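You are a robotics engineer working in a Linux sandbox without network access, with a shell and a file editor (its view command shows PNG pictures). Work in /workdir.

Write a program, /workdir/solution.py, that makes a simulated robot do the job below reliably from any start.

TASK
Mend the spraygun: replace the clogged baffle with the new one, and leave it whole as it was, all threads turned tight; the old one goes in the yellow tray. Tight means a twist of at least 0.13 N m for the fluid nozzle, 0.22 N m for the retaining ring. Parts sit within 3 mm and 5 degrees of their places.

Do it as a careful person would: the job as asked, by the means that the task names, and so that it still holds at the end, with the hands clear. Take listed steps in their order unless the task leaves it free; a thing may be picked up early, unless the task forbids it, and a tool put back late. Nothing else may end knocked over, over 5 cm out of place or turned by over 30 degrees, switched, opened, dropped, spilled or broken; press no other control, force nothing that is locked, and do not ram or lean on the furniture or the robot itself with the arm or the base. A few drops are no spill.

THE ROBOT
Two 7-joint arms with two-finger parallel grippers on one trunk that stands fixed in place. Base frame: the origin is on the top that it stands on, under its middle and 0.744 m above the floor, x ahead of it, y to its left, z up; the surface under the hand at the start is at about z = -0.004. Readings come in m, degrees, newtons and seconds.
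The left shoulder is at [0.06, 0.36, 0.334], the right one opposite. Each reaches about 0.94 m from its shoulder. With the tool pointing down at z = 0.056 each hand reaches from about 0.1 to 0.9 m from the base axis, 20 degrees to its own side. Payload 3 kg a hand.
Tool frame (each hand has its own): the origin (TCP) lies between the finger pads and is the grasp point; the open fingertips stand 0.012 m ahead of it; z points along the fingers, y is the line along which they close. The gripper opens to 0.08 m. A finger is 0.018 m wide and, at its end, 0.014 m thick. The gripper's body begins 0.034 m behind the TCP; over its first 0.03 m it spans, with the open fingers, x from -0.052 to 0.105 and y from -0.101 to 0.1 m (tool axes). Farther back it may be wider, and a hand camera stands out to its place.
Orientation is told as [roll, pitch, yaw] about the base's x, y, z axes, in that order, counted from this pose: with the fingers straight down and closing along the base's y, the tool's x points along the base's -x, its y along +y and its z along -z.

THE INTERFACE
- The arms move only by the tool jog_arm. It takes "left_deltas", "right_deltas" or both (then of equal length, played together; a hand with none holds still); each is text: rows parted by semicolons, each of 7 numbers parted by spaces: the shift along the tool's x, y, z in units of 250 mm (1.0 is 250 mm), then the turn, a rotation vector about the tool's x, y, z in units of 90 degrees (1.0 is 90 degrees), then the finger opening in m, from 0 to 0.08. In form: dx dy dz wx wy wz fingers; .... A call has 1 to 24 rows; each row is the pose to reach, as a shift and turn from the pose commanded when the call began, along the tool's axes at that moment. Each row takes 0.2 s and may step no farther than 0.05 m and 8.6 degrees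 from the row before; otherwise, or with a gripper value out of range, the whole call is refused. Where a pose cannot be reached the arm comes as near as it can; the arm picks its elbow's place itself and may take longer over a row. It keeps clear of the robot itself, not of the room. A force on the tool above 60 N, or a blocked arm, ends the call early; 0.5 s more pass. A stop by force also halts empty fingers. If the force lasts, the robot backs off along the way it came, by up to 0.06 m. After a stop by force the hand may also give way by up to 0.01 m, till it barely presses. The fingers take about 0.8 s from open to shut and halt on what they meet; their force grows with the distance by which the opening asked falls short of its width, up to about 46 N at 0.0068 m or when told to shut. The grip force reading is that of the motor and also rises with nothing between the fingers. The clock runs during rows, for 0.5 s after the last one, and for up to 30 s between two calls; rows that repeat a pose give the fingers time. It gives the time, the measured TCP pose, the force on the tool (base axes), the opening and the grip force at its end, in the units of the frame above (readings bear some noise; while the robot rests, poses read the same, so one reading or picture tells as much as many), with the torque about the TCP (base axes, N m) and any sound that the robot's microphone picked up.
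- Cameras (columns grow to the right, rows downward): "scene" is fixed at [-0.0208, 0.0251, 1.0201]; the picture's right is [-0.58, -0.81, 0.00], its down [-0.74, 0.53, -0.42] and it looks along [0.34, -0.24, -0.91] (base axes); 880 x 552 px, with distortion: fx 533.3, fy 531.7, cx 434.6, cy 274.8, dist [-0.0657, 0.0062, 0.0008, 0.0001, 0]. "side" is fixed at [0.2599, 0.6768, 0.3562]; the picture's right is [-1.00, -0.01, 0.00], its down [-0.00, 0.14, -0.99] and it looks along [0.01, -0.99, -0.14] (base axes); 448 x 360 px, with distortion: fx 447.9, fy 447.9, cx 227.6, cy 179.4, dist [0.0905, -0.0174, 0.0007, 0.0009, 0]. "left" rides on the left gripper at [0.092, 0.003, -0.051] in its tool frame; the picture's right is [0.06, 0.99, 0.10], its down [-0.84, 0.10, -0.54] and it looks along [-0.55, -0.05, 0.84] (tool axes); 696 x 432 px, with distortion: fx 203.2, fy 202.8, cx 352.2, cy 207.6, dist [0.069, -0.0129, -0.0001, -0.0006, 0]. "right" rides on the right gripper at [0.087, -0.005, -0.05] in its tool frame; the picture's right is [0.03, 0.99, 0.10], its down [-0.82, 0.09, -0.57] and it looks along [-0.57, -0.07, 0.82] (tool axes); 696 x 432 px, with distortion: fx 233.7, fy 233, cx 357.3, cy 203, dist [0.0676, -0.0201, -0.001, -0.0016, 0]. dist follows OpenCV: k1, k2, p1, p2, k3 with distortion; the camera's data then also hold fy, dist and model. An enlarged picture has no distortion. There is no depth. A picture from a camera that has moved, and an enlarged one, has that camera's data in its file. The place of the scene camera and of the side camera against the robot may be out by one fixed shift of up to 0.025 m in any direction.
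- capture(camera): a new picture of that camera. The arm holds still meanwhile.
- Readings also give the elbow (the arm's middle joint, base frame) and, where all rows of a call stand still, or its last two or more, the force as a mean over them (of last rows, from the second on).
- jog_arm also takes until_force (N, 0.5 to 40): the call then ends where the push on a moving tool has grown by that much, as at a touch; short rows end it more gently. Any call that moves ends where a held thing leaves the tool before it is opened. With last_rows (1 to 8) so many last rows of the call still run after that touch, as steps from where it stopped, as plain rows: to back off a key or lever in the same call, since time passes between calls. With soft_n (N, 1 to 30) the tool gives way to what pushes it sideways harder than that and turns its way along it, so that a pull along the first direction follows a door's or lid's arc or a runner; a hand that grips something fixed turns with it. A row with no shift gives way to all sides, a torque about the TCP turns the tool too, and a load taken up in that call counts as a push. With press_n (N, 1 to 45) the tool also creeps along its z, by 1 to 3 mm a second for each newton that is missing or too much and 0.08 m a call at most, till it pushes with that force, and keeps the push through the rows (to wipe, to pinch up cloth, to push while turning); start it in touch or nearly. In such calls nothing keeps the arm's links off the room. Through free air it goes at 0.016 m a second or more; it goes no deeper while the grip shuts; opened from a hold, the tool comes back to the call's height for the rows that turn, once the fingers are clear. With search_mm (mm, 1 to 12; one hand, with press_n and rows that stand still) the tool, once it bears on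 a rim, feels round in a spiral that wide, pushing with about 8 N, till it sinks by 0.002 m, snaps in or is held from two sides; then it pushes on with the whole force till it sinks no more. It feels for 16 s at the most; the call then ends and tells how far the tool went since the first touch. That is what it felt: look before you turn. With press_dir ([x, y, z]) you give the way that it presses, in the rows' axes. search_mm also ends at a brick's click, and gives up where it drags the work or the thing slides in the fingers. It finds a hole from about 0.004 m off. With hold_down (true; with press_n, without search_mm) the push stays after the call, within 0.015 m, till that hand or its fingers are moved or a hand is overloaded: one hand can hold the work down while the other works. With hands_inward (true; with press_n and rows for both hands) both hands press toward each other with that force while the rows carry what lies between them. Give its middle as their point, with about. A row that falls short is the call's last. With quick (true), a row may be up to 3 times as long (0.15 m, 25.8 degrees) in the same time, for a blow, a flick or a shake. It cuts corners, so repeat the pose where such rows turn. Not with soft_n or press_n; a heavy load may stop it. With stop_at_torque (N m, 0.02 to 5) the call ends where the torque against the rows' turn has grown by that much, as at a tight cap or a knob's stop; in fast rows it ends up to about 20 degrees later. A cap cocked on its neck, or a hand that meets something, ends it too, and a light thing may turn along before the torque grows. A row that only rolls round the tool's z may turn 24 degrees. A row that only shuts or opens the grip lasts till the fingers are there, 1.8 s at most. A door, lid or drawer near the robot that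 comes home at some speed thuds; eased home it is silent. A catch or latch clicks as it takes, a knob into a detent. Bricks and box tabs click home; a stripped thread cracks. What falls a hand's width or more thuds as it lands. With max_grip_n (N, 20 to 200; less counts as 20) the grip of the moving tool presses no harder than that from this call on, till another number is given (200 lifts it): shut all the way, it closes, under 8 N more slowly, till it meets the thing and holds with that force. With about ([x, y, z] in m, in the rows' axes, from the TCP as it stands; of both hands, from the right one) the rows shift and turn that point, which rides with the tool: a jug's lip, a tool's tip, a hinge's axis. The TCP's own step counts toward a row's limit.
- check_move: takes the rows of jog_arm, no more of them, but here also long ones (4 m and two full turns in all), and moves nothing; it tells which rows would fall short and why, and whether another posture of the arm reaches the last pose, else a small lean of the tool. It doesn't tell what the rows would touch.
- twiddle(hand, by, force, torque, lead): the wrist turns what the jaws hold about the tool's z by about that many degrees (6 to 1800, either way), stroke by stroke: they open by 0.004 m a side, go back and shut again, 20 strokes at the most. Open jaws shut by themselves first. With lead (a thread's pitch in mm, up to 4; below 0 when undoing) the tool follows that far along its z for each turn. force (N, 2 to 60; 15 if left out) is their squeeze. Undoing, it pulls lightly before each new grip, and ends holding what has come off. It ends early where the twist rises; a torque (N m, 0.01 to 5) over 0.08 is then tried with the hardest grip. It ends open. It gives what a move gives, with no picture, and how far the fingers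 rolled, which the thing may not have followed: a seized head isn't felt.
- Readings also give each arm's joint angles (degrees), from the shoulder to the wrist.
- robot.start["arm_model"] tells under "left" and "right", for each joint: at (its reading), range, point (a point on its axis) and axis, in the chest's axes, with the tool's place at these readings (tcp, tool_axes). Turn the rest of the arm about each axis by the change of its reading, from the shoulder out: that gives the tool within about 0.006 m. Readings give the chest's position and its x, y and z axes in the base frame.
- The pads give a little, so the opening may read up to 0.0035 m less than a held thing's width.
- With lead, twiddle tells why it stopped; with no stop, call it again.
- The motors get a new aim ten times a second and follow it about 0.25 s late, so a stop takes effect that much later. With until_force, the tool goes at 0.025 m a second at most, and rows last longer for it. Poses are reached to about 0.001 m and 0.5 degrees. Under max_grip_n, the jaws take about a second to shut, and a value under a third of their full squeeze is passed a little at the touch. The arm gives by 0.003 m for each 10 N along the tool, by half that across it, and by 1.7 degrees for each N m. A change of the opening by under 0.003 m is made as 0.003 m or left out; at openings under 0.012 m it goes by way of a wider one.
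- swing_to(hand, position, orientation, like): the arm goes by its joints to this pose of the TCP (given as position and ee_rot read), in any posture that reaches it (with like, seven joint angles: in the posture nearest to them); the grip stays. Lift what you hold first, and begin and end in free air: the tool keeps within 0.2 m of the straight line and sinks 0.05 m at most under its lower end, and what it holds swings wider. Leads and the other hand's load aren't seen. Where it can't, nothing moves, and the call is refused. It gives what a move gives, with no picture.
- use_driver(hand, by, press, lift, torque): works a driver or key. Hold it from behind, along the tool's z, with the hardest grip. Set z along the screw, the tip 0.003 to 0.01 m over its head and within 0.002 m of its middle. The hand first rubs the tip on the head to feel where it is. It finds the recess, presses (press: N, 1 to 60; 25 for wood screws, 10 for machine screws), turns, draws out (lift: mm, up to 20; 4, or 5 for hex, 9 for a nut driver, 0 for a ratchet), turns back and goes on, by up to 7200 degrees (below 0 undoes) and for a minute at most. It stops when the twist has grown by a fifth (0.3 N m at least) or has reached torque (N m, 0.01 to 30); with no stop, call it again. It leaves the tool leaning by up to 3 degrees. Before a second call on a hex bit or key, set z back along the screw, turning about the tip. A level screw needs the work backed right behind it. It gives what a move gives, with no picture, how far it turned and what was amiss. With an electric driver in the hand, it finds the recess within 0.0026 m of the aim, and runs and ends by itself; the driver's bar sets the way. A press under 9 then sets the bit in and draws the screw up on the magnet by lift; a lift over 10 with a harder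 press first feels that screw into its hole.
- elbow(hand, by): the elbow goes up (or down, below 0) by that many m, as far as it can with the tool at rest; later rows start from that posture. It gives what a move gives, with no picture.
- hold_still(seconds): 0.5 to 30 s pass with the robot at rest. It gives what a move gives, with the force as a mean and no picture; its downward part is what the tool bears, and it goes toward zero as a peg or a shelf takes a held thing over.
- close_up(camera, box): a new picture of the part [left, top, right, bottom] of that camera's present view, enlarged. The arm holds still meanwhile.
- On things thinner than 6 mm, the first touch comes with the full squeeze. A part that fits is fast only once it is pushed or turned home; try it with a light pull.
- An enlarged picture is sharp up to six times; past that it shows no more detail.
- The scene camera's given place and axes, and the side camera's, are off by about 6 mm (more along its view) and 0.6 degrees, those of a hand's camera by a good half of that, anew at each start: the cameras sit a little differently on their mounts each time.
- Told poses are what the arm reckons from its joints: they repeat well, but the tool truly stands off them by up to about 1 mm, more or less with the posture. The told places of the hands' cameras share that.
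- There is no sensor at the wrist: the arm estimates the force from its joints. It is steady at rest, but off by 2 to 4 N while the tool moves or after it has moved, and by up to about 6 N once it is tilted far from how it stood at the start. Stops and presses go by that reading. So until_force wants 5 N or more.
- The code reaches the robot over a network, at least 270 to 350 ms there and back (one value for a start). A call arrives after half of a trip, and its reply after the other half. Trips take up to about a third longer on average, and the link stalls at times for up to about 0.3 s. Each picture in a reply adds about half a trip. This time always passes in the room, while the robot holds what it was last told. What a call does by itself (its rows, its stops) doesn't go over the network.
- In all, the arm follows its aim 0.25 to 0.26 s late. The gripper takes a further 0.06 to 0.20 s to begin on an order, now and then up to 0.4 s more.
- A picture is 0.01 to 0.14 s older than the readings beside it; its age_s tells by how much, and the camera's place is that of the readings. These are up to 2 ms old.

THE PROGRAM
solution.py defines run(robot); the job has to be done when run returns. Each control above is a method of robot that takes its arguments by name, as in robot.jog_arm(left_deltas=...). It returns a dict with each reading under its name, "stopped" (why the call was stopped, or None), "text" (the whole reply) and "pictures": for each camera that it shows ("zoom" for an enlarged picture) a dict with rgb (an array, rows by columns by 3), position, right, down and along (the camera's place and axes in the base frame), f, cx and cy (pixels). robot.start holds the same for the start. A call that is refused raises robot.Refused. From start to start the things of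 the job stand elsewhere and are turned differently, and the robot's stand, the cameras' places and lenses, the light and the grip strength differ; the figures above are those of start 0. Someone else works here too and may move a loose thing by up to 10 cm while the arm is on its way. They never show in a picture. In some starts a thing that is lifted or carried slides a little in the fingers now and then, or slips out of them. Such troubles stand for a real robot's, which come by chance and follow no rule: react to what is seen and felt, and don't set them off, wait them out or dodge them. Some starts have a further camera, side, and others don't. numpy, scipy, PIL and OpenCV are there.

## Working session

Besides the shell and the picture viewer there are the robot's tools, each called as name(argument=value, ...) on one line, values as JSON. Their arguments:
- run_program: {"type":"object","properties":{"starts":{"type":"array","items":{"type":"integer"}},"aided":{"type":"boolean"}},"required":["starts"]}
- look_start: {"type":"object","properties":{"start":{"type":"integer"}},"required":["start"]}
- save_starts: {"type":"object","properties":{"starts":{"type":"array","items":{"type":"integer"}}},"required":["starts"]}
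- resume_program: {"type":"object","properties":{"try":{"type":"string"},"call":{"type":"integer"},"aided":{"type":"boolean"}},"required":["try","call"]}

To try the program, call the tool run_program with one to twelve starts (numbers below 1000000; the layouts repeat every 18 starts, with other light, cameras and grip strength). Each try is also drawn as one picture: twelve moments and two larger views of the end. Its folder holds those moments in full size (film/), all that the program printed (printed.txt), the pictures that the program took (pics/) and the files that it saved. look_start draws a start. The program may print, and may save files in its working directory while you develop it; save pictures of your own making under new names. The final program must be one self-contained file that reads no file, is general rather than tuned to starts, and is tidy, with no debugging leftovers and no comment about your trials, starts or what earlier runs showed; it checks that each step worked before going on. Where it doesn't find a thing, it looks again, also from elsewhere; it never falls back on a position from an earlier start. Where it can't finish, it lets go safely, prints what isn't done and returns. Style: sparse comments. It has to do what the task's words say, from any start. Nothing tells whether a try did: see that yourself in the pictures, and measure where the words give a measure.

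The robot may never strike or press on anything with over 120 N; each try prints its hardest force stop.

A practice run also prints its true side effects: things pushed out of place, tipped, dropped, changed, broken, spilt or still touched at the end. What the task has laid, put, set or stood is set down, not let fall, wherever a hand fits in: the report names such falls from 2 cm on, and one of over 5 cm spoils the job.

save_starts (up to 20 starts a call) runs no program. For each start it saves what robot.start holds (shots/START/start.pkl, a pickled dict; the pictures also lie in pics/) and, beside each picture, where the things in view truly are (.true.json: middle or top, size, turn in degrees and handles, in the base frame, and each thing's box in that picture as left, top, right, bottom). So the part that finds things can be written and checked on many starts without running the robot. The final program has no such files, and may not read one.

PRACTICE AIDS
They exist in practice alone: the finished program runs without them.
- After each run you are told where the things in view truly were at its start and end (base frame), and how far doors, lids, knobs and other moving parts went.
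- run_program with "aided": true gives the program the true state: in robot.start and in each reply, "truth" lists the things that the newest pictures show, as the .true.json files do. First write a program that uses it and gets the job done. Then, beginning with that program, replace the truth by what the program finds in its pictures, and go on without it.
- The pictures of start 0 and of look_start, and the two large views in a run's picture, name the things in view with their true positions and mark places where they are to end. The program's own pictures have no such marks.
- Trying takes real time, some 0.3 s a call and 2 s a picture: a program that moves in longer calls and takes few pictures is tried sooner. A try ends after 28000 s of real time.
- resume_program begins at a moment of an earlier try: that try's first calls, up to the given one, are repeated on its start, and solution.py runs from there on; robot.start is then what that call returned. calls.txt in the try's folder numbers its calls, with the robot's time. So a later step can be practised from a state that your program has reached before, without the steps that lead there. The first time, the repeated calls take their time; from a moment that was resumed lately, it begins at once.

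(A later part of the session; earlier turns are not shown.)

```bash
cd /workdir && cat dev/src/g_job.py
```

```text
# ---------------------------------------------------------------- looking

SEEN = 0.33


class Eyes:
    def __init__(self, robot, bench, hands):
        self.bench, self.hands = bench, hands
        self.cameras = [Camera(robot, "scene")] + [arm.camera for arm in hands.arms]
        self.spots = None

    def survey(self, lookout=None):
        """A picture from each camera, with the empty hands at a lookout if one is given."""
        for arm in sorted(self.hands.arms, key=lambda arm: arm is not self.hands.working):
            if lookout and not arm.load:
                self.hands.send(arm, lookout)
                arm.open()
        return [camera.capture() for camera in self.cameras]

    def take_stock(self):
        """Finds the gun and the things round it, and trues the cameras up on the gun's head."""
        bench, hands = self.bench, self.hands
        hands.rise()
        table = plan_grid((0.27, 0), 0.18, 0.3, bench.table)
        for camera, view in zip(self.cameras, self.survey(LOOKOUTS[0])):
            colours = view.without(MAST + PEDESTALS).sample(table).reshape(-1, 3)
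            camera.grey = np.median(colours[colours.min(1) > 0], axis=0)
        pads = [arm.camera.sight_pads() for arm in hands.arms]
        views = self.find_head()
        bench.find_gun(bench.head.body, views)
        bench.find_easel(views)
        heads = {arm: self.measure_head(arm, sightings) for arm, sightings in zip(hands.arms, pads)}
        heads = {arm: head for arm, head in heads.items() if head}
        if not heads:
            raise Trouble("no hand got a close look at the gun's head")
        first, last = list(heads.values())[0], list(heads.values())[-1]
        bench.scale = (first.scale + last.scale) / 2
        bench.head.body = Body(first.shape, (first.origin + last.origin) / 2,
                               turn(UP * (first.yaw + wrap(last.yaw - first.yaw, 180) / 2)), bench.scale)
        bench.table = bench.head.body.origin[2] - NECK_HEIGHT * bench.scale
        for arm, head in heads.items():
            arm.gun = Body(NECK_SHAPE, head.origin, scale=bench.scale)
        for part in (bench.old, bench.nozzle, bench.cap, bench.ring):
            part.body = bench.seat(part, bench.head.body)
        self.survey(LOOKOUTS[0])
        self.align_scene()
        views = self.survey()
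        bench.find_gun(bench.head.body, views)
        bench.find_easel(views)
        bench.find_tins(views[1:])
        bench.find_tray(views)
        self.spots = bench.free_spots(views)
        self.find_among(bench.block, [place for place in bench.likely_places(bench.block, views)
                                      if level_gap(place[1], bench.gun.origin) < 0.35][:4])

    def align_scene(self):
        head, scene = self.bench.head, self.cameras[0]
        view = scene.close_up(head.body.middle, 0.085)
        seen = view and spot(view, [head.body], head.colour, 0.055, view.axes[:, 2], 0, (0, 0, 0))
        if seen and seen.support > SEEN:
            scene.correction[:3] += scene.told().axes.T @ (head.body.origin - seen.body.origin)

    def sight_head(self, camera, point, within):
        """The head stands the higher over the table, the bigger the gun is."""
        bench, view = self.bench, camera.close_up(point, 0.04 + within)
        if view is None:
            return None
        ray, guesses = unit(point - view.origin), []
        for scale in (1.05, 0.9, 0.95, 1.0, 1.1, 1.15):
            body = Body(bench.head.shape, UP * (bench.table + NECK_HEIGHT * scale), scale=scale)
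            middle = point + ray * (body.middle[2] - point[2]) / ray[2]
            guesses += bench.head.spun(body.moved(middle - body.middle))
        seen = spot(view, guesses, bench.head.colour, within, UP, 0.004, (0, 0, 0))
        return seen if seen.support > SEEN else None

    def find_head(self):
        for lookout in LOOKOUTS:
            places = self.bench.head_places(self.survey(lookout))[:6]
            for _, point, i in sorted(places, key=lambda place: 0.2 * (place[2] == 0) - place[0]):
                seen = self.sight_head(self.cameras[i], point, 0.025)
                if seen:
                    self.bench.head.body, self.bench.scale = seen.body, seen.body.scale
                    self.align_scene()
                    return self.survey()
        raise Trouble("the spray gun was not found")

    def measure_head(self, arm, pads):
        """Views the head from three sides, and solves for its place and size and the camera's error."""
        hands, camera, head = self.hands, arm.camera, self.bench.head.body
        sightings = []
        for height, sides in ((0.13, (-50, 0, 50)), (0.07, (-100, -70, -40)), (0.07, (0, 20, -20)), (0.07, (100, 70, 40))):
            poses = [make_pose(head.middle + UP * height, arm.chain.easy_yaw(head.middle) + side) for side in sides]
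            if not any(hands.ranked(arm, [[pose]], arm.width, (), head.middle) and hands.travel(arm, [pose])
                       for pose in poses):
                return None
            seen = self.sight_head(camera, head.middle, 0.2 * height)
            if seen:
                head = seen.body
                sightings.append((seen.edges, seen.edges.view, camera.told().axes))
        if len(sightings) < 3:
            return None

        def scene(x):
            body = head.moved(x[6:9], UP * x[9], x[10])
            return [(edges, camera.nudged(view, axes, x), *(pad or [body])) for edges, view, axes, *pad in sightings + pads]

        x = refine(scene, [0.002] * 3 + [0.4] * 3 + [0.005] * 3 + [5, 0.04], blurs=(8, 6, 4, 3, 2, 2, 1.4, 1, 1, 0.8))
        head = scene(x)[0][2]
        if min(edges.support(head) for edges, _, _ in sightings) < SEEN:
            return None
        camera.correction += x[:6]
        return head

    def screens(self, part):
        bench = self.bench
        return ([bench.gun] + [other.body for other in bench.parts if other.body and other is not part]
                + bench.block_solids() * (part is not bench.block))

    def sight_loose(self, camera, part, point, within):
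        view = camera.close_up(point, part.shape.radius * MM + 0.014 + within)
        return view and spot(view, self.bench.lies(part, point), part.colour, within, UP, 0.3 * MM, (1, 1, 8),
                             self.screens(part))

    def sight_on_gun(self, arm, part):
        seat = self.bench.seat(part, arm.gun)
        view = arm.camera.close_up(seat.middle + UP * 0.004, seat.reach + 0.012)
        guesses = part.spun(seat) + [seat.moved(UP * 0.006, 20 * heading(side)) for side in range(0, 360, 45)]
        return spot(view, guesses, part.colour, 0.014, unit((view.origin - seat.origin) * [1, 1, 0]), 0.15 * MM,
                    (4, 4, 10), self.screens(part))

    def look_at(self, part, arm=None):
        """Looks from near whether a part is about where it was last seen, and just how it lies."""
        bench, hands = self.bench, self.hands
        arm = hands.peer_at(part.body.middle, bench.stacked(part), [arm] if arm else hands.arms)
        if arm is None:
            return False
        if bench.on_gun(part.body):
            seen = self.sight_on_gun(arm, part)
        else:
            seen = self.sight_loose(arm.camera, part, part.body.middle, 0.014)
        if seen.support > SEEN:
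            part.seen_as(seen.body)
        return seen.support > SEEN

    def look_in_hand(self, arm):
        """Sees how the load sits in the fingers, between which it can only slide and pitch."""
        part = arm.load
        view = arm.camera.in_tool_frame(arm.camera.close_up(arm.carried(part.hold).middle, part.hold.reach + 0.01))
        ray, fingers = unit(part.hold.middle - view.origin), finger_solids(arm.width)
        guesses = [part.hold.moved(ray * depth * MM, Y_AXIS * pitch)
                   for depth in (0, -4, 4) for pitch in (0, -8, 8, -16, 16, -28, 28)]
        slid = spot(view, guesses, part.colour, 0.01, ray, 0.002, (1, 8, 3), fingers).body
        slid = polish(view, squared_up(slid), part.colour, Y_AXIS, 0.5 * MM, (0.3, 4, 1), fingers)
        kept = polish(view, part.hold, part.colour, X_AXIS, 0.1 * MM, (0.3, 1, 1), fingers)
        seen = slid if slid.support > kept.support + 0.06 else kept
        if seen.support > 0.8 * SEEN:
            part.hold = seen.body

    def find_among(self, part, places):
        best = Sighting(SEEN, None, None)
        for _, point, i in places:
            seen = self.sight_loose(self.cameras[i], part, point, 0.026)
            if seen and seen.support > best.support:
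                best = seen
            if best.support > 0.48:
                break
        part.body = best.body or part.body
        return best.body is not None

    def locate(self, part):
        """Looks for a part where it should be, or under where it fell, and then all over."""
        bench, last = self.bench, part.body
        guesses = [last] * bool(last)
        if part.fallen:
            guesses = [bench.seat(part)] * int(level_gap(last.middle, bench.gun.origin) < 0.03)
            last = last.moved(UP * (bench.floor(last.middle)[2] - last.bottom))
            guesses, part.fallen = guesses + [last], False
        for part.body in guesses:
            if self.look_at(part):
                return
        tried = []
        for lookout in LOOKOUTS:
            views = self.survey(lookout)
            bench.find_tray(views)
            places = sorted(bench.likely_places(part, views), key=lambda place: -place[0] * 0.6 ** sum(
                level_gap(place[1], point) < 0.02 for _, point, _ in tried))[:8]
            if self.find_among(part, places) and self.look_at(part):
                return
            tried, part.body = tried + places, last
        raise Trouble(f"the {part.name} was not found")

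    def find_tray(self):
        if not any(self.bench.find_tray(self.survey(lookout)) for lookout in LOOKOUTS):
            raise Trouble("the yellow tray was not found")


# ---------------------------------------------------------------- places for a part

class Place:
    """Somewhere to put a part: it may be set down at these leans, and goes in by depth."""

    leans, depth, slack = (0, -12, 12, -24, 24), 0.0, 0.004

    def __init__(self, eyes, part, cost=0):
        self.eyes, self.bench, self.part, self.cost = eyes, eyes.bench, part, cost

    def neighbours(self):
        return []

    def yaws(self, hold, tilt):
        return YAWS

    def pose(self, hold, point, yaw, tilt):
        axes = tool_axes(make_pose(point, yaw, tilt))
        lift = self.part.shape.radius * hold.scale * MM * np.hypot(*(axes @ hold.axes[:, 2])[:2])
        return make_pose(point + UP * lift - axes @ hold.on_axis(self.part.foot), yaw, tilt)

    def way(self, pose):
        return way_to(pose, 0.016, 0.05)

    def ways(self, arm, hold):
        tilts = [wrap(upright_tilt(hold) + lean) for lean in self.leans]
        tilts = [tilt for tilt in tilts if -50 < tilt < 68 and abs(tilt) <= abs(tilts[0]) + 0.1]
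        return [(point, [self.way(self.pose(hold, point, yaw, tilt)) for tilt in tilts for yaw in self.yaws(hold, tilt)])
                for point in self.points(arm)]

    def expected(self, held):
        """How the part will stand once it is let go."""
        foot = held.on_axis(self.part.foot)
        foot[2] -= self.part.shape.radius * held.scale * MM * np.sin(np.radians(held.lean))
        axes = turn(unit(np.cross(held.axes[:, 2], UP)) * held.lean) @ held.axes
        return Body(held.shape, foot - UP * self.part.foot * held.scale * MM, axes, held.scale)


class OnTable(Place):
    def points(self, arm):
        bench, spots = self.bench, self.eyes.spots
        tall = bench.gun_solids() + bench.easel + MAST + PEDESTALS
        cost = np.linalg.norm((spots - bench.gun.origin)[:, :2], axis=1)
        for solids, height, wanted in ((tall, 0.05, 0.13), (bench.solids([self.part]) + FOOTPLATES, 0.005, 0.075)):
            cost += 8 * np.maximum(wanted - np.min([solid.distance(spots + UP * height) for solid in solids], axis=0), 0)
        cost += 5 * np.maximum(np.abs(np.linalg.norm((spots - arm.chain.points[0])[:, :2], axis=1) - 0.5) - 0.15, 0)
        cost += 5 * np.maximum(0.14 - spots[:, 0], 0) + [bench.in_tray(spot) for spot in spots]
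        first = spots[cost.argmin()]
        return [first, spots[(cost + (np.linalg.norm(spots - first, axis=1) < 0.05)).argmin()]]

    def confirm(self, arm, point):
        view = arm.camera.capture()
        tones = view.tones(plan_grid(point, 0.022, 0.022, point[2]))
        if (tones[..., 1] > 0.3).mean() > 0.15 or tones[..., 2].std() > 0.2 * tones[..., 2].mean():
            self.eyes.spots = self.eyes.spots[np.linalg.norm(self.eyes.spots - point, axis=1) > 0.05]

    def holds(self, body):
        return not self.bench.on_gun(body)


class Elsewhere(OnTable):
    def __init__(self, eyes, part):
        super().__init__(eyes, part)
        self.origin = part.body.origin

    def holds(self, body):
        return level_gap(body.origin, self.origin) > 0.03


class OnItsSide(OnTable):
    leans = (90, -90, 75, -75, 105, -105)

    def ways(self, arm, hold):
        self.leans = sorted(self.leans, key=lambda lean: (abs(lean) != 90, abs(wrap(upright_tilt(hold) + lean))))
        return super().ways(arm, hold)

    def expected(self, held):
        return held


class InTray(Place):
    def points(self, arm):
        if self.bench.tray is None:
            self.eyes.find_tray()
        tray = self.bench.tray
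        return [self.bench.floor(tray.centre + tray.axes[:, 0] * shift) for shift in (0, -0.025, 0.025)]

    def confirm(self, arm, point):
        bench, tray = self.bench, self.bench.tray
        if not bench.find_tray([arm.camera.capture()], point) or level_gap(bench.tray.centre, tray.centre) > 0.02:
            self.eyes.find_tray()
        else:
            bench.tray = tray

    def holds(self, body):
        return self.bench.in_tray(body.middle, 0.008) and body.bottom < self.bench.table + 0.012


class InRest(Place):
    """The nozzle stands with its stem in the hole of another thing."""

    leans, depth, slack = (0, -8, 8, -16, 16), 0.01, 0.003

    def __init__(self, eyes, rest, cost=0):
        super().__init__(eyes, eyes.bench.nozzle, cost)
        self.rest = rest

    def neighbours(self):
        return [self.rest]

    def points(self, arm):
        body = self.rest.body
        return [body.on_axis(body.shape.high)] if body and body.lean < 10 and not self.bench.on_gun(body) else []

    def confirm(self, arm, point):
        if not self.eyes.look_at(self.rest, arm):
            self.rest.body = None

    def holds(self, body):
        bench = self.bench
        return not bench.on_gun(body) and (self.rest is bench.new or bench.new not in bench.stacked(self.part))


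class OnGun(Place):
    leans, slack = (0,), 0.0018

    def __init__(self, eyes, part):
        super().__init__(eyes, part)
        self.start = (part.thread.length if part.thread else 0) * self.bench.scale * MM
        top = max([NECK_SHAPE.high] + [other.seat + other.shape.high for other in self.neighbours() if other is not part])
        self.depth = (top - part.seat) * self.bench.scale * MM - self.start

    def neighbours(self):
        return self.bench.fitted()

    def points(self, arm):
        return [self.bench.seat(self.part, arm.gun).on_axis(self.part.foot) + UP * self.start] if arm.gun else []

    def yaws(self, hold, tilt):
        if self.part is not self.bench.cap:
            return YAWS
        yaw = self.bench.head.body.yaw - bearing(tool_axes(make_pose(UP, 0, tilt)) @ hold.axes[:, 0])
        return [yaw]

    def way(self, pose):
        return way_to(pose, max(self.depth + 0.02, 0.05), 0.015)

    def confirm(self, arm, point):
        pass

    def holds(self, body):
        off = body.origin - self.bench.seat(self.part, self.eyes.hands.working.gun).origin
        turned = abs(wrap(body.yaw - self.bench.head.body.yaw, 180)) * (self.part is self.bench.cap)
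        return np.hypot(*off[:2]) < 0.0025 and -0.002 < off[2] < self.start + 0.002 and body.lean < 6 and turned < 3


# ---------------------------------------------------------------- the job

Setting = namedtuple("Setting", "cost way place point")


class Job:
    ATTEMPTS = 9

    def __init__(self, robot):
        self.troubles = (Trouble, robot.Refused)
        self.bench = Bench()
        self.hands = Hands(robot, self.bench)
        self.eyes = Eyes(robot, self.bench, self.hands)

    def opening(self, part):
        return part.width * self.bench.scale * MM + 0.013

    def grasp(self, part, yaw, tilt):
        """The way in to a grip on a part."""
        body, axes = part.body, tool_axes(make_pose(UP, yaw, tilt))
        slant = np.arccos(np.clip(axes[:, 2] @ body.axes[:, 2], -1, 1))
        pad = body.on_axis(part.tip) + body.axes[:, 2] * PAD_HALF * (1 + 0.25 * abs(np.sin(2 * slant)))
        if body.lean > 50 and part is not self.bench.nozzle:
            pad = body.on_axis(6 if body.lean > 135 else 14)
        if self.bench.on_gun(body):
            return OnGun(self.eyes, part).way(make_pose(pad - PAD_MIDDLE * axes[:, 2], yaw, tilt))
        lowest = PAD_HALF * np.abs(axes[2]).sum()
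        pad[2] = max(pad[2], self.bench.floor(pad)[2] + lowest + 0.0022)
        return way_to(make_pose(pad - PAD_MIDDLE * axes[:, 2], yaw, tilt), 0.016, 0.05)

    def grasps(self, arm, part, tilts=TILTS):
        body, mounted = part.body, self.bench.on_gun(part.body)
        yaws = [bearing(body.axes[:, 2]) + side for side in (0, 180)] if 15 < body.lean < 165 else YAWS
        ways = [self.grasp(part, yaw, tilt) for yaw in yaws for tilt in tilts]
        if mounted and not arm.gun:
            return []
        return self.hands.ranked(arm, ways, self.opening(part), self.bench.stacked(part), body.middle)

    def setting(self, arm, hold, place):
        """The cheapest way to set a held part down at a place."""
        best = Setting(np.inf, None, place, None)
        skip = [place.part] + place.neighbours()
        for rank, (point, ways) in enumerate(place.ways(arm, hold)):
            for cost, way in self.hands.ranked(arm, ways, self.opening(place.part), skip, point, 1):
                cost += place.cost + 15 * rank + 4 * abs(wrap(way[0][4] - upright_tilt(hold), 90))
                if cost < best.cost:
                    best = Setting(cost, way, place, point)
        return best

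    def plan(self, part, places, tilts):
        """The cheapest arm and grip from which the part can be set down at one of the places, or None."""
        best, lowest, known = None, np.inf, {}
        grasps = [(cost + self.hands.switching(arm), arm, way)
                  for arm in self.hands.arms for cost, way in self.grasps(arm, part, tilts)]
        for cost, arm, way in sorted(grasps, key=lambda grasp: grasp[0]):
            hold = hold_at(part.body, way[-1][:3], tool_axes(way[-1]))
            if not places:
                return arm, way
            for place in places:
                key = arm, place, round(upright_tilt(hold) / 4), place.yaws(hold, 0)[0]
                if cost + place.cost < lowest:
                    known[key] = known.get(key) or self.setting(arm, hold, place)
                    if cost + known[key].cost < lowest:
                        lowest, best = cost + known[key].cost, (arm, way, known[key].way, part, hold)
        return best

    def reach_for(self, part, places, tilts):
        for _ in range(8):
            plan = self.plan(part, places, tilts)
            if plan is None:
                break
            arm, way = plan[:2]
            arm.open(min(arm.opening, self.opening(part)))
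            if self.hands.travel(*plan):
                return arm, way
        raise Trouble(f"no way was found to take the {part.name}")

    def carry(self, arm, places):
        for _ in range(8):
            best = Setting(np.inf, None, None, None)
            for place in places:
                if place.cost < best.cost:
                    best = min(best, self.setting(arm, arm.load.hold, place), key=lambda setting: setting.cost)
            if best.way is None:
                break
            if self.hands.travel(arm, best.way):
                return best
        raise Trouble(f"no way was found to set the {arm.load.name} down")

    def close_in(self, part, places, tilts=TILTS):
        """Brings open fingers round a part, with a last look from just above it."""
        arm, way = self.reach_for(part, places, tilts)
        before = part.body
        if self.hands.sees(arm, arm.pose, before.middle, self.bench.solids(self.bench.stacked(part))):
            if not self.eyes.look_at(part, arm) or np.linalg.norm(part.body.middle - before.middle) > 0.008:
                raise Trouble(f"the {part.name} has been moved")
        if part.thread and OnGun(self.eyes, part).holds(part.body):
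            part.body = Body(part.shape, [*arm.gun.origin[:2], part.body.origin[2]], scale=self.bench.scale)
        way = self.grasp(part, *way[-1][3:])
        arm.open(self.opening(part))
        arm.move(way[0], stride=0.01)
        if not (arm.ease_to(way[1], 0.005) and arm.ease_to(way[2], 0.004)):
            self.hands.failures.append((arm, way[2]))
            raise Trouble(f"the fingers met something on their way to the {part.name}")
        arm.settle(way[2])
        return arm, way

    def pick(self, part, places):
        threaded = part.thread and OnGun(self.eyes, part).holds(part.body)
        arm, way = self.close_in(part, places, (0,) if threaded else TILTS)
        hold = hold_at(part.body, arm.point, arm.axes)
        if threaded:
            for _ in range(3):
                stopped = arm.twiddle(by=-1800, force=60, lead=-part.thread.pitch)[1]
                if stopped:
                    break
            if "come off" not in stopped:
                raise Trouble(f"the {part.name} did not come off its thread")
        elif abs(arm.shut(part.grip) - part.width * self.bench.scale * MM) > 0.004:
            raise Trouble(f"the fingers did not close on the {part.name}")
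        arm.load, part.hold, part.body = part, hold, None
        start = arm.pose
        arm.move(shifted(start, way[1][:3] - way[2][:3]), shifted(start, way[0][:3] - way[2][:3]), stride=0.006)

    def lower(self, arm, place, pose):
        """Lowers the load till it bears on something; tells whether that is as deep as it should go."""
        entry = shifted(pose, UP * (place.depth + 0.004))
        if not arm.ease_to(entry, 0.005):
            return False
        arm.settle(entry)
        for _ in range(3):
            touched = arm.feel(shifted(pose, -UP * (place.slack + 0.004)), 0.0015 + place.depth / 40)
            if arm.point[2] < pose[2] + place.slack:
                return touched
            arm.move(at_height(pose, arm.point[2] + 0.002))
        if place.depth:
            arm.stand(8, press_n=9, search_mm=3)
        return arm.point[2] < pose[2] + place.slack

    def put(self, arm, places):
        part = arm.load
        self.eyes.look_in_hand(arm)
        _, way, place, point = self.carry(arm, places)
        place.confirm(arm, point)
        near = [other for other in place.points(arm) if level_gap(other, point) < 0.012]
        if not near:
            raise Trouble(f"the place for the {part.name} has changed")
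        lean = way[0][4] - upright_tilt(part.hold)
        self.eyes.look_in_hand(arm)
        tilt = wrap(upright_tilt(part.hold) + lean)
        if abs(tilt - way[0][4]) > 8:
            raise Trouble(f"the {part.name} has turned in the fingers")
        yaw = way[0][3] + min((wrap(yaw - way[0][3]) for yaw in place.yaws(part.hold, tilt)), key=abs)
        way = place.way(place.pose(part.hold, near[0], yaw, tilt))
        arm.move(way[0], stride=0.01)
        if not (arm.ease_to(way[1], 0.005) and self.lower(arm, place, way[2])):
            self.hands.failures.append((arm, way[2]))
            arm.move(at_height(arm.pose, max(way[1][2], arm.point[2])), way[0], stride=0.006)
            raise Trouble(f"the {part.name} did not go into its place")
        part.body = place.expected(arm.carried(part.hold))
        arm.open(self.opening(part))
        arm.move(way[1], way[0], stride=0.012)

    def bring(self, part, *places):
        """Takes a part to one of the places, by way of others if need be, till it is seen there."""
        hands, stopovers, tries = self.hands, self.stopovers(part), 0
        for attempts_left in range(self.ATTEMPTS, -1, -1):
            try:
                if not hands.working.load:
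                    self.eyes.locate(part)
                    if any(place.holds(part.body) for place in places):
                        return
                    if not attempts_left:
                        break
                    tries = 0
                    self.pick(part, [*places, *stopovers])
                tries += 1
                self.put(hands.working, [*places, *stopovers] if tries % 3 else stopovers)
            except self.troubles as trouble:
                self.recover(trouble)
        raise Trouble(f"the {part.name} could not be brought to its place")

    def stopovers(self, part):
        """Places from which a part can be taken anew, with a better grip."""
        bench, eyes = self.bench, self.eyes
        rests = [InRest(eyes, rest, 300) for rest in (bench.block, bench.old)]
        return (rests if part is bench.nozzle else [OnTable(eyes, part, 200)]) + [OnItsSide(eyes, part, 600)]

    def recover(self, trouble):
        print(f"{trouble}; trying again")
        try:
            self.hands.back_off()
        except self.troubles as further:
            print(further)

    def tighten(self, part):
        """Screws a part down till it takes the twist twice over, and is seen on its seat."""
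        arm, way = self.close_in(part, [], (0,))
        thread, seat = part.thread, self.bench.seat(part, arm.gun)
        home, stops = arm.point[2] + seat.origin[2] - part.body.origin[2], 0
        for _ in range(7):
            turns = 0 if stops else (arm.point[2] - home) / MM / thread.pitch
            if turns > 0:
                order = dict(by=min(round(360 * turns) + 120, 900), force=25, lead=thread.pitch)
            else:
                order = dict(by=60 if stops else 240, force=45, lead=0.2)
            rolled, stopped = arm.twiddle(torque=thread.torque, **order)
            stops = stops * (rolled < 30) + ("torque" in stopped)
            if stops == 2:
                break
        arm.open(self.opening(part))
        arm.move(at_height(arm.pose, way[0][2]), stride=0.012)
        if not (self.eyes.look_at(part, arm) and part.body.origin[2] < seat.origin[2] + 1.0 * MM):
            raise Trouble(f"the {part.name} did not screw down to its seat")
        if not stops:
            print(f"the {part.name} is seated and as tight as the fingers can turn it")

    def fit(self, part):
        for attempt in range(3):
            self.bring(part, OnGun(self.eyes, part))
            try:
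                return part.thread and self.tighten(part)
            except self.troubles as trouble:
                self.recover(trouble)
        raise Trouble(f"the {part.name} is not tight")

    def take_nozzle_out(self):
        """The nozzle waits in its rest or, where no hand gets at that, in the new baffle."""
        bench, eyes = self.bench, self.eyes
        rests = [InRest(eyes, bench.block), InRest(eyes, bench.new, 150)]
        if not self.plan(bench.nozzle, rests, (0,)):
            self.bring(bench.new, Elsewhere(eyes, bench.new))
        self.bring(bench.nozzle, *rests)

    def fit_baffle(self):
        bench = self.bench
        if bench.new in bench.stacked(bench.nozzle):
            self.bring(bench.nozzle, InRest(self.eyes, bench.old))
        self.fit(bench.new)

    def steps(self):
        bench, eyes = self.bench, self.eyes
        return [("find the gun", eyes.take_stock),
                ("find the new baffle", lambda: eyes.locate(bench.new)),
                ("take the retaining ring off", lambda: self.bring(bench.ring, OnTable(eyes, bench.ring))),
                ("take the air cap off", lambda: self.bring(bench.cap, OnTable(eyes, bench.cap))),
                ("take the fluid nozzle out", self.take_nozzle_out),
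                ("put the clogged baffle in the tray", lambda: self.bring(bench.old, InTray(eyes, bench.old))),
                ("fit the new baffle", self.fit_baffle),
                ("fit and tighten the fluid nozzle", lambda: self.fit(bench.nozzle)),
                ("fit the air cap", lambda: self.fit(bench.cap)),
                ("fit and tighten the retaining ring", lambda: self.fit(bench.ring))]

    def leave(self):
        """Sets down what is still held, and takes the hands clear."""
        for _ in range(4):
            try:
                arm = self.hands.working
                if arm.load:
                    self.put(arm, self.stopovers(arm.load))
                return self.hands.send(arm, ASIDE)
            except self.troubles as trouble:
                self.recover(trouble)


def run(robot):
    job = Job(robot)
    steps = job.steps()
    try:
        while steps:
            steps[0][1]()
            print(f"done: {steps.pop(0)[0]}")
    except job.troubles as trouble:
        print(f"stopped: {trouble}")
        print("not done: " + "; ".join(name for name, _ in steps))
    job.leave()
```

```bash
cd /workdir && cat dev/mock.py dev/t_grasp.py dev/ed.py dev/build.py dev/debug.py dev/logger.py dev/rd.py
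```

```text
import sys,json,glob,pickle,time; sys.path.insert(0,'/workdir/dev')
import sol; from sol import *
np.set_printoptions(precision=3,suppress=True,linewidth=220)
def things(n):
    T={}
    for f in glob.glob(f'/workdir/shots/{n}/pics/*.true.json')+glob.glob(f'/workdir/shots/{(n+18)%36}/pics/*.true.json'):
        for t in json.load(open(f))['things']:
            if t['name']!='yellow tray' or 'top' in t: T.setdefault(t['name'],t)
    if len({'leaflet','baffle','air cap','yellow tray','retaining ring'}-set(T)):
        for k,t in pickle.load(open('/workdir/dev/truths.pkl','rb'))[n%18].items(): T.setdefault(k,t)
    return T
class Robot:
    class Refused(Exception): pass
    def __init__(s,n):
        s.start=pickle.load(open(f'/workdir/shots/{n}/start.pkl','rb')); s.n=0; s.checks=0; s.trace=[]
        s.ch={k:Chain(s.start['arm_model'][k],np.array(s.start['chest position']),g) for k,g in(('left',1),('right',-1))}
        s.q={k:np.array(s.start[k+'_joint angles']) for k in s.ch}; s.w={k:.08 for k in s.ch}; s.gf={k:0 for k in s.ch}
        s.p={k:s.ch[k].forward(s.q[k])[2:] for k in s.ch}; s.held=None; s.true={}
    def reply(s,stopped=None,**kw):
        r=dict(stopped=stopped,**kw)
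        for k in s.ch:
            r.update({k+'_position':s.p[k][0],k+'_ee_rot':Rotation.from_matrix(s.p[k][1]@FINGERS_DOWN).as_euler('xyz',degrees=True),k+'_joint angles':s.q[k],k+'_grip_width':s.w[k],k+'_grip_force':s.gf[k]})
        return r
    def parse(s,kw):
        k='left' if 'left_deltas' in kw else 'right'; s.n+=1
        return k,np.array([[float(v) for v in r.split()] for r in kw[k+'_deltas'].split(';')])
    def topose(s,k,r):
        p,A=s.p[k]; p=p+A@r[:3]*.25; A=A@turn(r[3:6]*90)
        return make_pose(p,bearing(A[:,1])-90,np.degrees(np.arctan2(A[2,0],-A[2,2])))
    def check_move(s,**kw):
        k,R=s.parse(kw); R=np.vstack([R[0]*0,R]); s.checks+=1
        P=[s.topose(k,a+(b-a)*t) for a,b in zip(R,R[1:]) for t in np.linspace(0,1,2+int(np.abs(b-a).max()*8))[1:]]
        return dict(text='every row is in reach' if min(t.spare for t in s.ch[k].trace(s.q[k],P))>0 else 'short')
    def grab(s,k):
        p,A=s.p[k]; c=[q for q,b in s.true.items() if q.width and np.linalg.norm(b.middle-p)<.03]
        q=min(c,key=lambda q:abs(q.width*s.scale*MM+.013-s.w[k])); s.held=(k,q,hold_at(s.true[q],p,A)); s.w[k]=q.width*s.scale*MM; s.gf[k]=30; s.picks+=1
    def jog_arm(s,until_force=None,**kw):
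        k,R=s.parse(kw); stopped=None
        if R[-1,6]==0 and not s.gf[k]: s.grab(k)
        elif R[-1,6]>0:
            s.w[k]=R[-1,6]; s.gf[k]=0
            if s.held and s.held[0]==k: s.release(s.held[1]); s.held=None
        for P in [s.topose(k,r) for r in R]:
            t=s.ch[k].trace(s.q[k],[P,P])[-1]; s.q[k]=t.q; s.p[k]=(P[:3],tool_axes(P)); s.trace.append((k,P,t))
            if t.spare<-.5: print('  LIMIT',k,P,t.q.round())
            if s.held and s.held[0]==k:
                _,q,h=s.held; b=s.true[q]=Body(h.shape,P[:3]+tool_axes(P)@h.origin,tool_axes(P)@h.axes,h.scale)
                if until_force and s.stop_z is not None and P[2]<s.stop_z: stopped='force'; break
                if s.drops.get(s.picks) is not None:
                    s.true[q]=s.drops.pop(s.picks)(q); s.held=None; s.w[k]=0; s.gf[k]=1; stopped='the held thing left the tool'; break
        return s.reply(stopped)
    def release(s,q):
        b=s.true[q]
        if b.lean<45: s.true[q]=Place(s.job.eyes,q).expected(b)
        else: s.true[q]=min(s.job.bench.lies(q,b.middle),key=lambda o:-o.axes[:,2]@b.axes[:,2])
    def swing_to(s,hand,position,orientation,like):
        s.n+=1; s.q[hand]=np.array(like); s.p[hand]=(np.array(position),Rotation.from_euler('xyz',orientation,degrees=True).as_matrix()@FINGERS_DOWN); return s.reply()
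    def twiddle(s,hand,by,**kw):
        s.n+=1
        if by<0: s.grab(hand); return s.reply('come off')
        for q in s.job.bench.fitted(): s.true[q]=s.job.bench.seat(q)
        return s.reply('torque')
def make(n,jitter=0,seed=0):
    R=Robot(n); J=R.job=Job(R); B=J.bench; T=things(n); rng=np.random.default_rng(seed); R.picks=0; R.drops={}; R.stop_z=None
    tz=T['baffle']['foot_top_z'][0]; s=R.scale=(T['retaining ring']['foot_top_z'][1]-tz)/.154*1.005
    B.table,B.scale=tz,s; o=[*T['air cap']['centre'][:2],tz+.137*s]; A=turn(UP*T['air cap']['yaw'])
    B.head.body=Body(B.head.shape,o,A,s); B.gun=Body(NECK_SHAPE,o,A,s)
    for a in J.hands.arms: a.gun=None if n%18==10 and a.side=='left' else Body(NECK_SHAPE,o,scale=s)
    for q in (B.old,B.nozzle,B.cap,B.ring): q.body=B.seat(q)
    B.new.body=Body(BAFFLE_SHAPE,[*(T['baffle']['centre'][:2]+rng.normal(0,1,2)*jitter),tz],scale=s)
    B.block.body=Body(BLOCK_SHAPE,[*(B.gun.origin+A@[-.163,.11,0])[:2],tz+.014*s],A,s)
    t=T['yellow tray']; B.tray=Solid([*t['top'][:2],tz+.012],TRAY_SIZE/2,turn(UP*t['yaw']),.012,wall=.006)
    L=T['leaflet']; ax=turn(UP*L['yaw']); w=L['size'][0]; origin=np.array([*L['centre'][:2],tz])-ax@[0,.23*w,0]
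    B.set_easel(origin,ax,w)
    B.tins=[Solid.post([*(B.gun.origin+A@[-.38,.37,0])[:2],tz],.075,.14)]
    P=plan_grid(B.gun.origin,.3,.3,tz)[::8,::8].reshape(-1,3); E=J.eyes
    E.spots=P[(np.linalg.norm((P-o)[:,:2],axis=1)<.3)&(np.min([q.distance(P) for q in B.solids()+MAST+FOOTPLATES],0)>.03)&~np.array([B.in_tray(p) for p in P])]
    R.true={q:q.body for q in B.parts+[B.block]}
    def see(part,point,within): b=R.true[part]; return Sighting(.7*(np.linalg.norm(b.middle-point)<within+.01),b,None)
    E.sight_loose=lambda cam,part,point,within:see(part,point,within)
    E.sight_on_gun=lambda arm,part:see(part,B.seat(part).middle,.01)
    E.look_in_hand=lambda arm:None
    for c in E.cameras: c.capture=lambda:None
    B.find_tray=lambda *a:True
    B.likely_places=lambda part,views:[(1,R.true[part].middle,0)]
    OnTable.confirm=lambda *a:None
    E.take_stock=lambda:E.survey(LOOKOUTS[0])
    low=J.lower
    def lower(arm,place,pose):
        R.stop_z=pose[2]+.0005; r=low(arm,place,pose); R.stop_z=None; R.log.append('>%s(%d,%d)'%(type(place).__name__+(place.rest.name[:3] if hasattr(place,'rest') else ''),*pose[3:])); return r
    J.lower=lower; R.log=[]
    rf=J.reach_for
    def reach(part,*a):
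        r=rf(part,*a); R.log.append(' %s:%s(%d,%d)'%(part.name.split()[part in(B.ring,B.cap,B.nozzle)][:3],r[0].side[0],*r[1][-1][3:])); return r
    J.reach_for=reach
    return R,J,B
def play(R,J):
    said=[]; sol.print=lambda *a:said.append(str(a[0])); sol.Job=lambda r:J
    t=time.process_time(); sol.run(R); sol.Job=type(J)
    said=[x for x in said if not x.startswith(('done','not done'))]
    return not any(x.startswith('stopped') for x in said),list(dict.fromkeys(said)),time.process_time()-t
if __name__=='__main__':
    for n in eval(sys.argv[1]):
        R,J,B=make(n); ok,said,t=play(R,J)
        print(n,'OK' if ok else 'FAIL','calls',R.n,R.checks,'fails',len(J.hands.failures),'cpu %.0f'%t,''.join(R.log),said[:2],flush=True)
import sys; sys.path.insert(0,'/workdir/dev')
from mock import *
def table(J,part,tilts=TILTS):
    B,H=J.bench,J.hands; sol_=B.solids(B.stacked(part))
    for arm in H.arms:
        names='pssbbbbbnBeeTt'+'x'*(len(sol_)-14)+'mmmm'+'PPPPPPPPKK'+'O'*7; S=sol_+MAST+H.frame[arm]
        easy=round(arm.chain.easy_yaw(part.body.origin)/15)*15; yaws=easy+np.arange(-165,181,15)
        print(arm.side[0]+'   '+''.join('%5d'%y for y in yaws))
        for tilt in sorted(tilts):
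            row='%4d'%tilt
            for yaw in yaws:
                way=J.grasp(part,yaw,tilt); r=H.room(arm,way,J.opening(part),sol_).min()
                if r<=SCANT:
                    pts=np.vstack([p[:3]+np.vstack([HAND_SKIN,finger_skin(J.opening(part))])@tool_axes(p).T for p in way])
                    d=[s.distance(pts).min() for s in S]; row+='%5s'%((names[np.argmin(d)] if min(d)<=SCANT else '_')+('%d'%(r*1000) if r>-.012 else ''))
                else:
                    po=arm.chain.trace(H.ready[arm],arm.steps([arm.mirrored(READY),way[0]],.1,35)+way)[-3:]; sl=H.slack(arm,po,sol_).min()
                    row+='%5s'%('[%d]'%(min(sl,r)*1000) if sl>SCANT else 'j' if min(p.spare for p in po)<-1.5 else 'a%d'%(sl*1000))
            print(row)
if __name__=='__main__':
    for n in eval(sys.argv[1]):
        R,J,B=make(n); print('==',n); part=getattr(B,sys.argv[2])
        if part is B.new: B.ring.body=B.cap.body=None
        table(J,part,TILTS if part is B.new else (0,))
class F:
    def __init__(s,n):
        import glob; s.p=glob.glob('/workdir/dev/src/%s_*.py'%n)[0]; s.s=open(s.p).read()
    def __enter__(s): return s
    def __exit__(s,t,*a):
        if t is None: open(s.p,'w').write(s.s)
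    def rep(s,a,b):
        assert s.s.count(a)==1,(s.s.count(a),a); s.s=s.s.replace(a,b)
    def sub(s,a,b,new):
        assert s.s.count(a)==1,(s.s.count(a),a); i=s.s.index(a); j=s.s.index(b,i+1); s.s=s.s[:i]+new+s.s[j:]
import glob,sys
src=''.join(open(f).read() for f in sorted(glob.glob('/workdir/dev/src/*.py'))).rstrip()+'\n'
open('/workdir/dev/sol.py','w').write(src)
if len(sys.argv)>1:
    extra='' if sys.argv[1]=='final' else '\n\n'+open('/workdir/dev/logger.py').read()+''.join('\n\n'+open(f).read() for f in sys.argv[1:] if f!='log')
    open('/workdir/solution.py','w').write(src+extra)
print(len(src.splitlines()),'lines')
import time as _time, os as _os
np.set_printoptions(precision=1,suppress=True,linewidth=200)
_os.makedirs('fit',exist_ok=True)
_dbg=open('debug.txt','w'); _R=[None]
def _say(*a): print('[%d]'%_R[0].n,*a,file=_dbg,flush=True)
_print=print
def print(*a,**k):
    _print(*a,**k)
    if 'file' not in k: _say('##',*a)
_spot=spot
def spot(view,guesses,colour,within,normal,give,twists,screens=()):
    t=_time.process_time(); r=_spot(view,guesses,colour,within,normal,give,twists,screens); b=r.body
    name={id(RING_SHAPE):'ring',id(CAP_SHAPE):'cap',id(NOZZLE_SHAPE):'nozzle',id(BAFFLE_SHAPE):'baffle',id(BLOCK_SHAPE):'block'}.get(id(b.shape),'head')
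    import sys; who=sys._getframe(1).f_code.co_name
    _say(who,name,'sup %.2f'%r.support,'o',b.origin*1000,'d',(b.origin-guesses[0].origin)*1000,'lean %.1f yaw %.1f s %.3f rng %.2f n %d t %.1f'%(upright_tilt(b) if 'hand' in who else b.lean,b.yaw,b.scale,view.range_to(b.middle),len(guesses),_time.process_time()-t))
    e=r.edges; im=np.clip(e.view.rgb,0,255).astype(np.uint8)[...,::-1]; k=400/im.shape[0]
    im=cv2.resize(im,(400,400),interpolation=cv2.INTER_CUBIC); uv,n=e.of_body(b,screens)
    if len(uv):
        for p,q in zip((uv+.5)*k-.5,e.across(uv,n,np.linspace(-1,1,5)).max(1)): cv2.circle(im,(int(p[0]*16),int(p[1]*16)),8,(0,255,0) if q>.4 else (0,0,255),-1,cv2.LINE_AA,4)
    cv2.putText(im,'%.2f'%r.support,(3,395),0,0.6,(255,0,255),2)
    cv2.imwrite('fit/%04d_%s_%s.jpg'%(_R[0].n,name,who.split('_')[-1]),im)
    _R[0].note('spot',name=name,who=who,support=r.support,body=(b.origin,b.axes,b.scale),cam=(view.origin,view.axes,view.grey),guess=(guesses[0].origin,guesses[0].axes))
    return r
def _trace(cls,name,fmt):
    f=getattr(cls,name)
    def g(self,*a,**k):
        t=_time.process_time(); r=f(self,*a,**k)
        m=fmt(self,a,k,r)
        if m is not None: _say(name,*m,*(['t %.1f'%(_time.process_time()-t)] if _time.process_time()-t>1 else []))
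        return r
    setattr(cls,name,g)
_P=lambda p:np.r_[p[:3]*1000,p[3:]]
_trace(Arm,'twiddle',lambda s,a,k,r:(s.side,k,r,s.point*1000,'w %.1f'%(s.width*1000)))
_trace(Arm,'shut',lambda s,a,k,r:(s.side,'w %.1f'%(r*1000),s.read('grip_force'),s.point*1000))
_trace(Arm,'feel',lambda s,a,k,r:(s.side,'TOUCH',(s.point-a[0][:3])*1000,s.read('force')) if r else None)
_trace(Job,'lower',lambda s,a,k,r:(type(a[1]).__name__,r,'off',(a[0].point-a[2][:3])*1000,_P(a[2])))
_trace(Job,'reach_for',lambda s,a,k,r:(a[0].name,r[0].side,_P(r[1][-1]),r[0].read('joint angles')))
_trace(Eyes,'measure_head',lambda s,a,k,r:(a[0].side,len(a[1]),r and (r.origin*1000,round(r.yaw,1),round(r.scale,3)),_P(a[0].camera.correction)))
_trace(Eyes,'take_stock',lambda s,a,k,r:('table %.1f gun %.1f'%(s.bench.table*1000,s.bench.gun.yaw),_P(s.cameras[0].correction),'easel',[(e.centre*1000,round(bearing(e.axes[:,0]))) for e in s.bench.easel[1:]]))
_trace(Bench,'find_tray',lambda s,a,k,r:(r,r and (s.tray.centre*1000,round(bearing(s.tray.axes[:,0])))))
_trace(Hands,'travel',lambda s,a,k,r:None if r else ('FAILED',a[0].side,_P(s.failures[-1][1]),_R[0].last['text'][:200] if 'short' in _R[0].last['text'] else 'model'))
_trace(Arm,'can_follow',lambda s,a,k,r:None if r else (s.side,_P(a[0][-1]),len(a[0]),_R[0].last['text'].split('(',1)[-1][:80]))
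_trace(Job,'carry',lambda s,a,k,r:(type(r.place).__name__,round(r.cost),_P(r.way[-1])))
_trace(Eyes,'look_in_hand',lambda s,a,k,r:('=> o',a[0].load.hold.origin*1000,'lean %.1f'%upright_tilt(a[0].load.hold)))
def run(robot):
    _R[0]=_Logged(robot); _run(_R[0]); _say('cpu',_time.process_time())
import pickle as _pickle, traceback as _tb
_CAP=800
class _Logged:
    def __init__(s,robot):
        s._r=robot; s.start=robot.start; s.Refused=robot.Refused; s.n=0; s.f=open('log.pkl','wb'); s._put('start',{},robot.start)
    def _put(s,name,kw,r):
        if isinstance(r,dict):
            r=dict(r); r['pictures']={c:{**p,'rgb':cv2.imencode('.png',p['rgb'])[1]} for c,p in r.get('pictures',{}).items()}
        _pickle.dump((name,kw,r),s.f); s.f.flush()
    def note(s,tag,**kw): s._put('note',kw,tag)
    def __getattr__(s,name):
        def call(**kw):
            s.n+=1
            if s.n>_CAP or __import__('time').process_time()>400: raise RuntimeError('debug cap')
            try: r=getattr(s._r,name)(**kw)
            except s.Refused as e:
                s._put(name,kw,'REFUSED '+str(e)); print('REFUSED',name,e); raise
            s._put(name,kw,r); s.last=r; return r
        return call
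_run=globals().get('run')
def run(robot):
    _run(_Logged(robot))
import pickle,glob,cv2,numpy as np,sys
sys.path.insert(0,'/workdir/dev')
def load(folder):
    out=[]
    with open(folder+'/log.pkl','rb') as f:
        while True:
            try: name,kw,r=pickle.load(f)
            except EOFError: break
            out.append((name,kw,r))
    return out
def dec(r):
    r=dict(r); r['pictures']={c:{**p,'rgb':cv2.imdecode(p['rgb'],1) if p['rgb'].ndim<3 else p['rgb']} for c,p in r.get('pictures',{}).items()}
    return r
def folders(pat): return sorted(glob.glob('/workdir/runs/'+pat),key=lambda s:int(s.split('start')[-1]))
COL=folders('019_*')+folders('020_*')+folders('021_*')
def tagged(log):
    """(tag, kw, readings, reply) for each picture call"""
    rd={}; tag=None; tk={}; out=[]
    for name,kw,r in log:
        if name=='note': tag,tk=r,kw; continue
        if isinstance(r,dict):
            rd.update({k:v for k,v in r.items() if k.startswith(('left_','right_'))})
            if name in('capture','close_up'): out.append((tag,tk,dict(rd),kw,r))
    return out
def truth(log):
    T={}
    for name,kw,r in log:
        if isinstance(r,dict):
            for t in r.get('truth',[]) or []: T.setdefault(t['name'],t)
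    return T
class FakeRobot:
    class Refused(Exception): pass
    def __init__(s,log): s.start=dec(log[0][2])
def draw(edges,body=None,screens=(),k=2,text=None,pts=None):
    im=np.clip(edges.view.rgb,0,255).astype(np.uint8)[...,::-1]
    im=cv2.resize(im,None,fx=k,fy=k,interpolation=cv2.INTER_CUBIC)
    if body is not None:
        uv,n=edges.of_body(body,screens)
        if len(uv):
            s=edges.across(uv,n,np.linspace(-1,1,5)).max(1)
            for p,q in zip((uv+.5)*k-.5,s): cv2.circle(im,(int(round(p[0]*16)),int(round(p[1]*16))),10,(0,255,0) if q>.4 else (0,0,255),-1,cv2.LINE_AA,4)
    if text: cv2.putText(im,text,(3,14),0,0.5,(255,0,255),1)
    return im
def sheet(ims,cols,out='/workdir/pics/m.jpg',w=None):
    if w: ims=[cv2.resize(i,(w,int(i.shape[0]*w/i.shape[1])),interpolation=cv2.INTER_AREA) for i in ims]
    H=max(i.shape[0] for i in ims); W=max(i.shape[1] for i in ims)
    ims=[np.pad(i,((0,H-i.shape[0]),(0,W-i.shape[1]),(0,0))) for i in ims]
    while len(ims)%cols: ims.append(np.zeros_like(ims[0]))
    cv2.imwrite(out,np.vstack([np.hstack(ims[i:i+cols]) for i in range(0,len(ims),cols)]))
def vote_map(items,shape,rmax,zlo,zhi,step=0.15,k=4):
    """items: (edges, body, screens)"""
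    import sol
    rs=np.arange(0.5,rmax,step); zs=np.arange(zlo,zhi,step); ang=np.radians(np.arange(0,360,10.))
    acc=np.zeros((len(zs),len(rs))); cnt=acc.copy()
    big=sol.Shape(shape.outlines,lumps=shape.lumps); big.section=cv2.erode(big.section.astype(np.uint8),np.ones((7,7)))>0
    for it in items:
        e,b=it[:2]
        eye=b.local(e.view.origin); a=ang+np.arctan2(eye[1],eye[0])
        P=np.stack([rs[None,:,None]*np.cos(a)+0*zs[:,None,None],rs[None,:,None]*np.sin(a)+0*zs[:,None,None],zs[:,None,None]+0*rs[None,:,None]+0*a],-1)
        Tn=np.broadcast_to(np.stack([-np.sin(a),np.cos(a),0*a],-1),P.shape)
        Pc=P[::5,::5].reshape(-1,3)
        vis=~big.contains(Pc[:,None]+sol.unit(eye-Pc)[:,None]*np.geomspace(1.2,50,16)[:,None]).any(1)
        if len(it)>2:
            W=b.world(Pc); m=W[:,None]+sol.unit(e.view.origin-W)[:,None]*np.geomspace(.001,.06,12)[:,None]
            for sc in it[2]: vis&=sc.distance(m).min(1)>0
        vis=vis.reshape(P[::5,::5].shape[:3]).repeat(5,0).repeat(5,1)[:len(zs),:len(rs)]
        uv,n=e.outline(b.world(P.reshape(-1,3)),Tn.reshape(-1,3)@b.axes.T)
        c=cv2.remap(e.field,uv.reshape(len(zs),-1,2).astype('f4'),None,cv2.INTER_LINEAR).reshape(-1,4)
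        s=(c*sol.direction_code(*n.T)).sum(-1).reshape(P.shape[:3])
        acc+=(s*vis).sum(-1); cnt+=vis.sum(-1)
    M=acc/(cnt+2*len(items))
    from scipy import ndimage
    pk=np.argwhere((M==ndimage.maximum_filter(M,7))&(M>0.13))
    for i,j in pk: print('r %.2f z %.2f  %.2f'%(rs[j],zs[i],M[i,j]),end=' | ')
    print()
    im=cv2.applyColorMap(np.clip(M*500,0,255).astype(np.uint8),cv2.COLORMAP_INFERNO)
    im=cv2.resize(im,None,fx=k,fy=k)
    for o in shape.outlines: cv2.polylines(im,[np.int32(((o-[rs[0],zs[0]])/step+.5)*k)],True,(0,255,0),1)
    return im[::-1].copy()

def spots(folder,names=None,limit=3000):
    """every spot() call of a debug run, with its view"""
    import sol
    out=[]; n=-1; rd={}; f=open(folder+'/log.pkl','rb')
    while n<limit:
        try: name,kw,r=pickle.load(f)
        except EOFError: break
        if name!='note':
            n+=1
            if isinstance(r,dict): rd.update(r)
            if name=='close_up': last,cam=r,kw['camera']
        elif r=='spot' and (names is None or kw['name'] in names):
            v=sol.View.of(dec(last)['pictures']['zoom']).placed(*kw['cam'][:2]); v.grey=kw['cam'][2]
            out.append(dict(kw,n=n,view=v,camera=cam,width=rd.get(cam+'_grip_width'),rd={k:v for k,v in rd.items() if k!='pictures'},folder=folder))
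    return out
```

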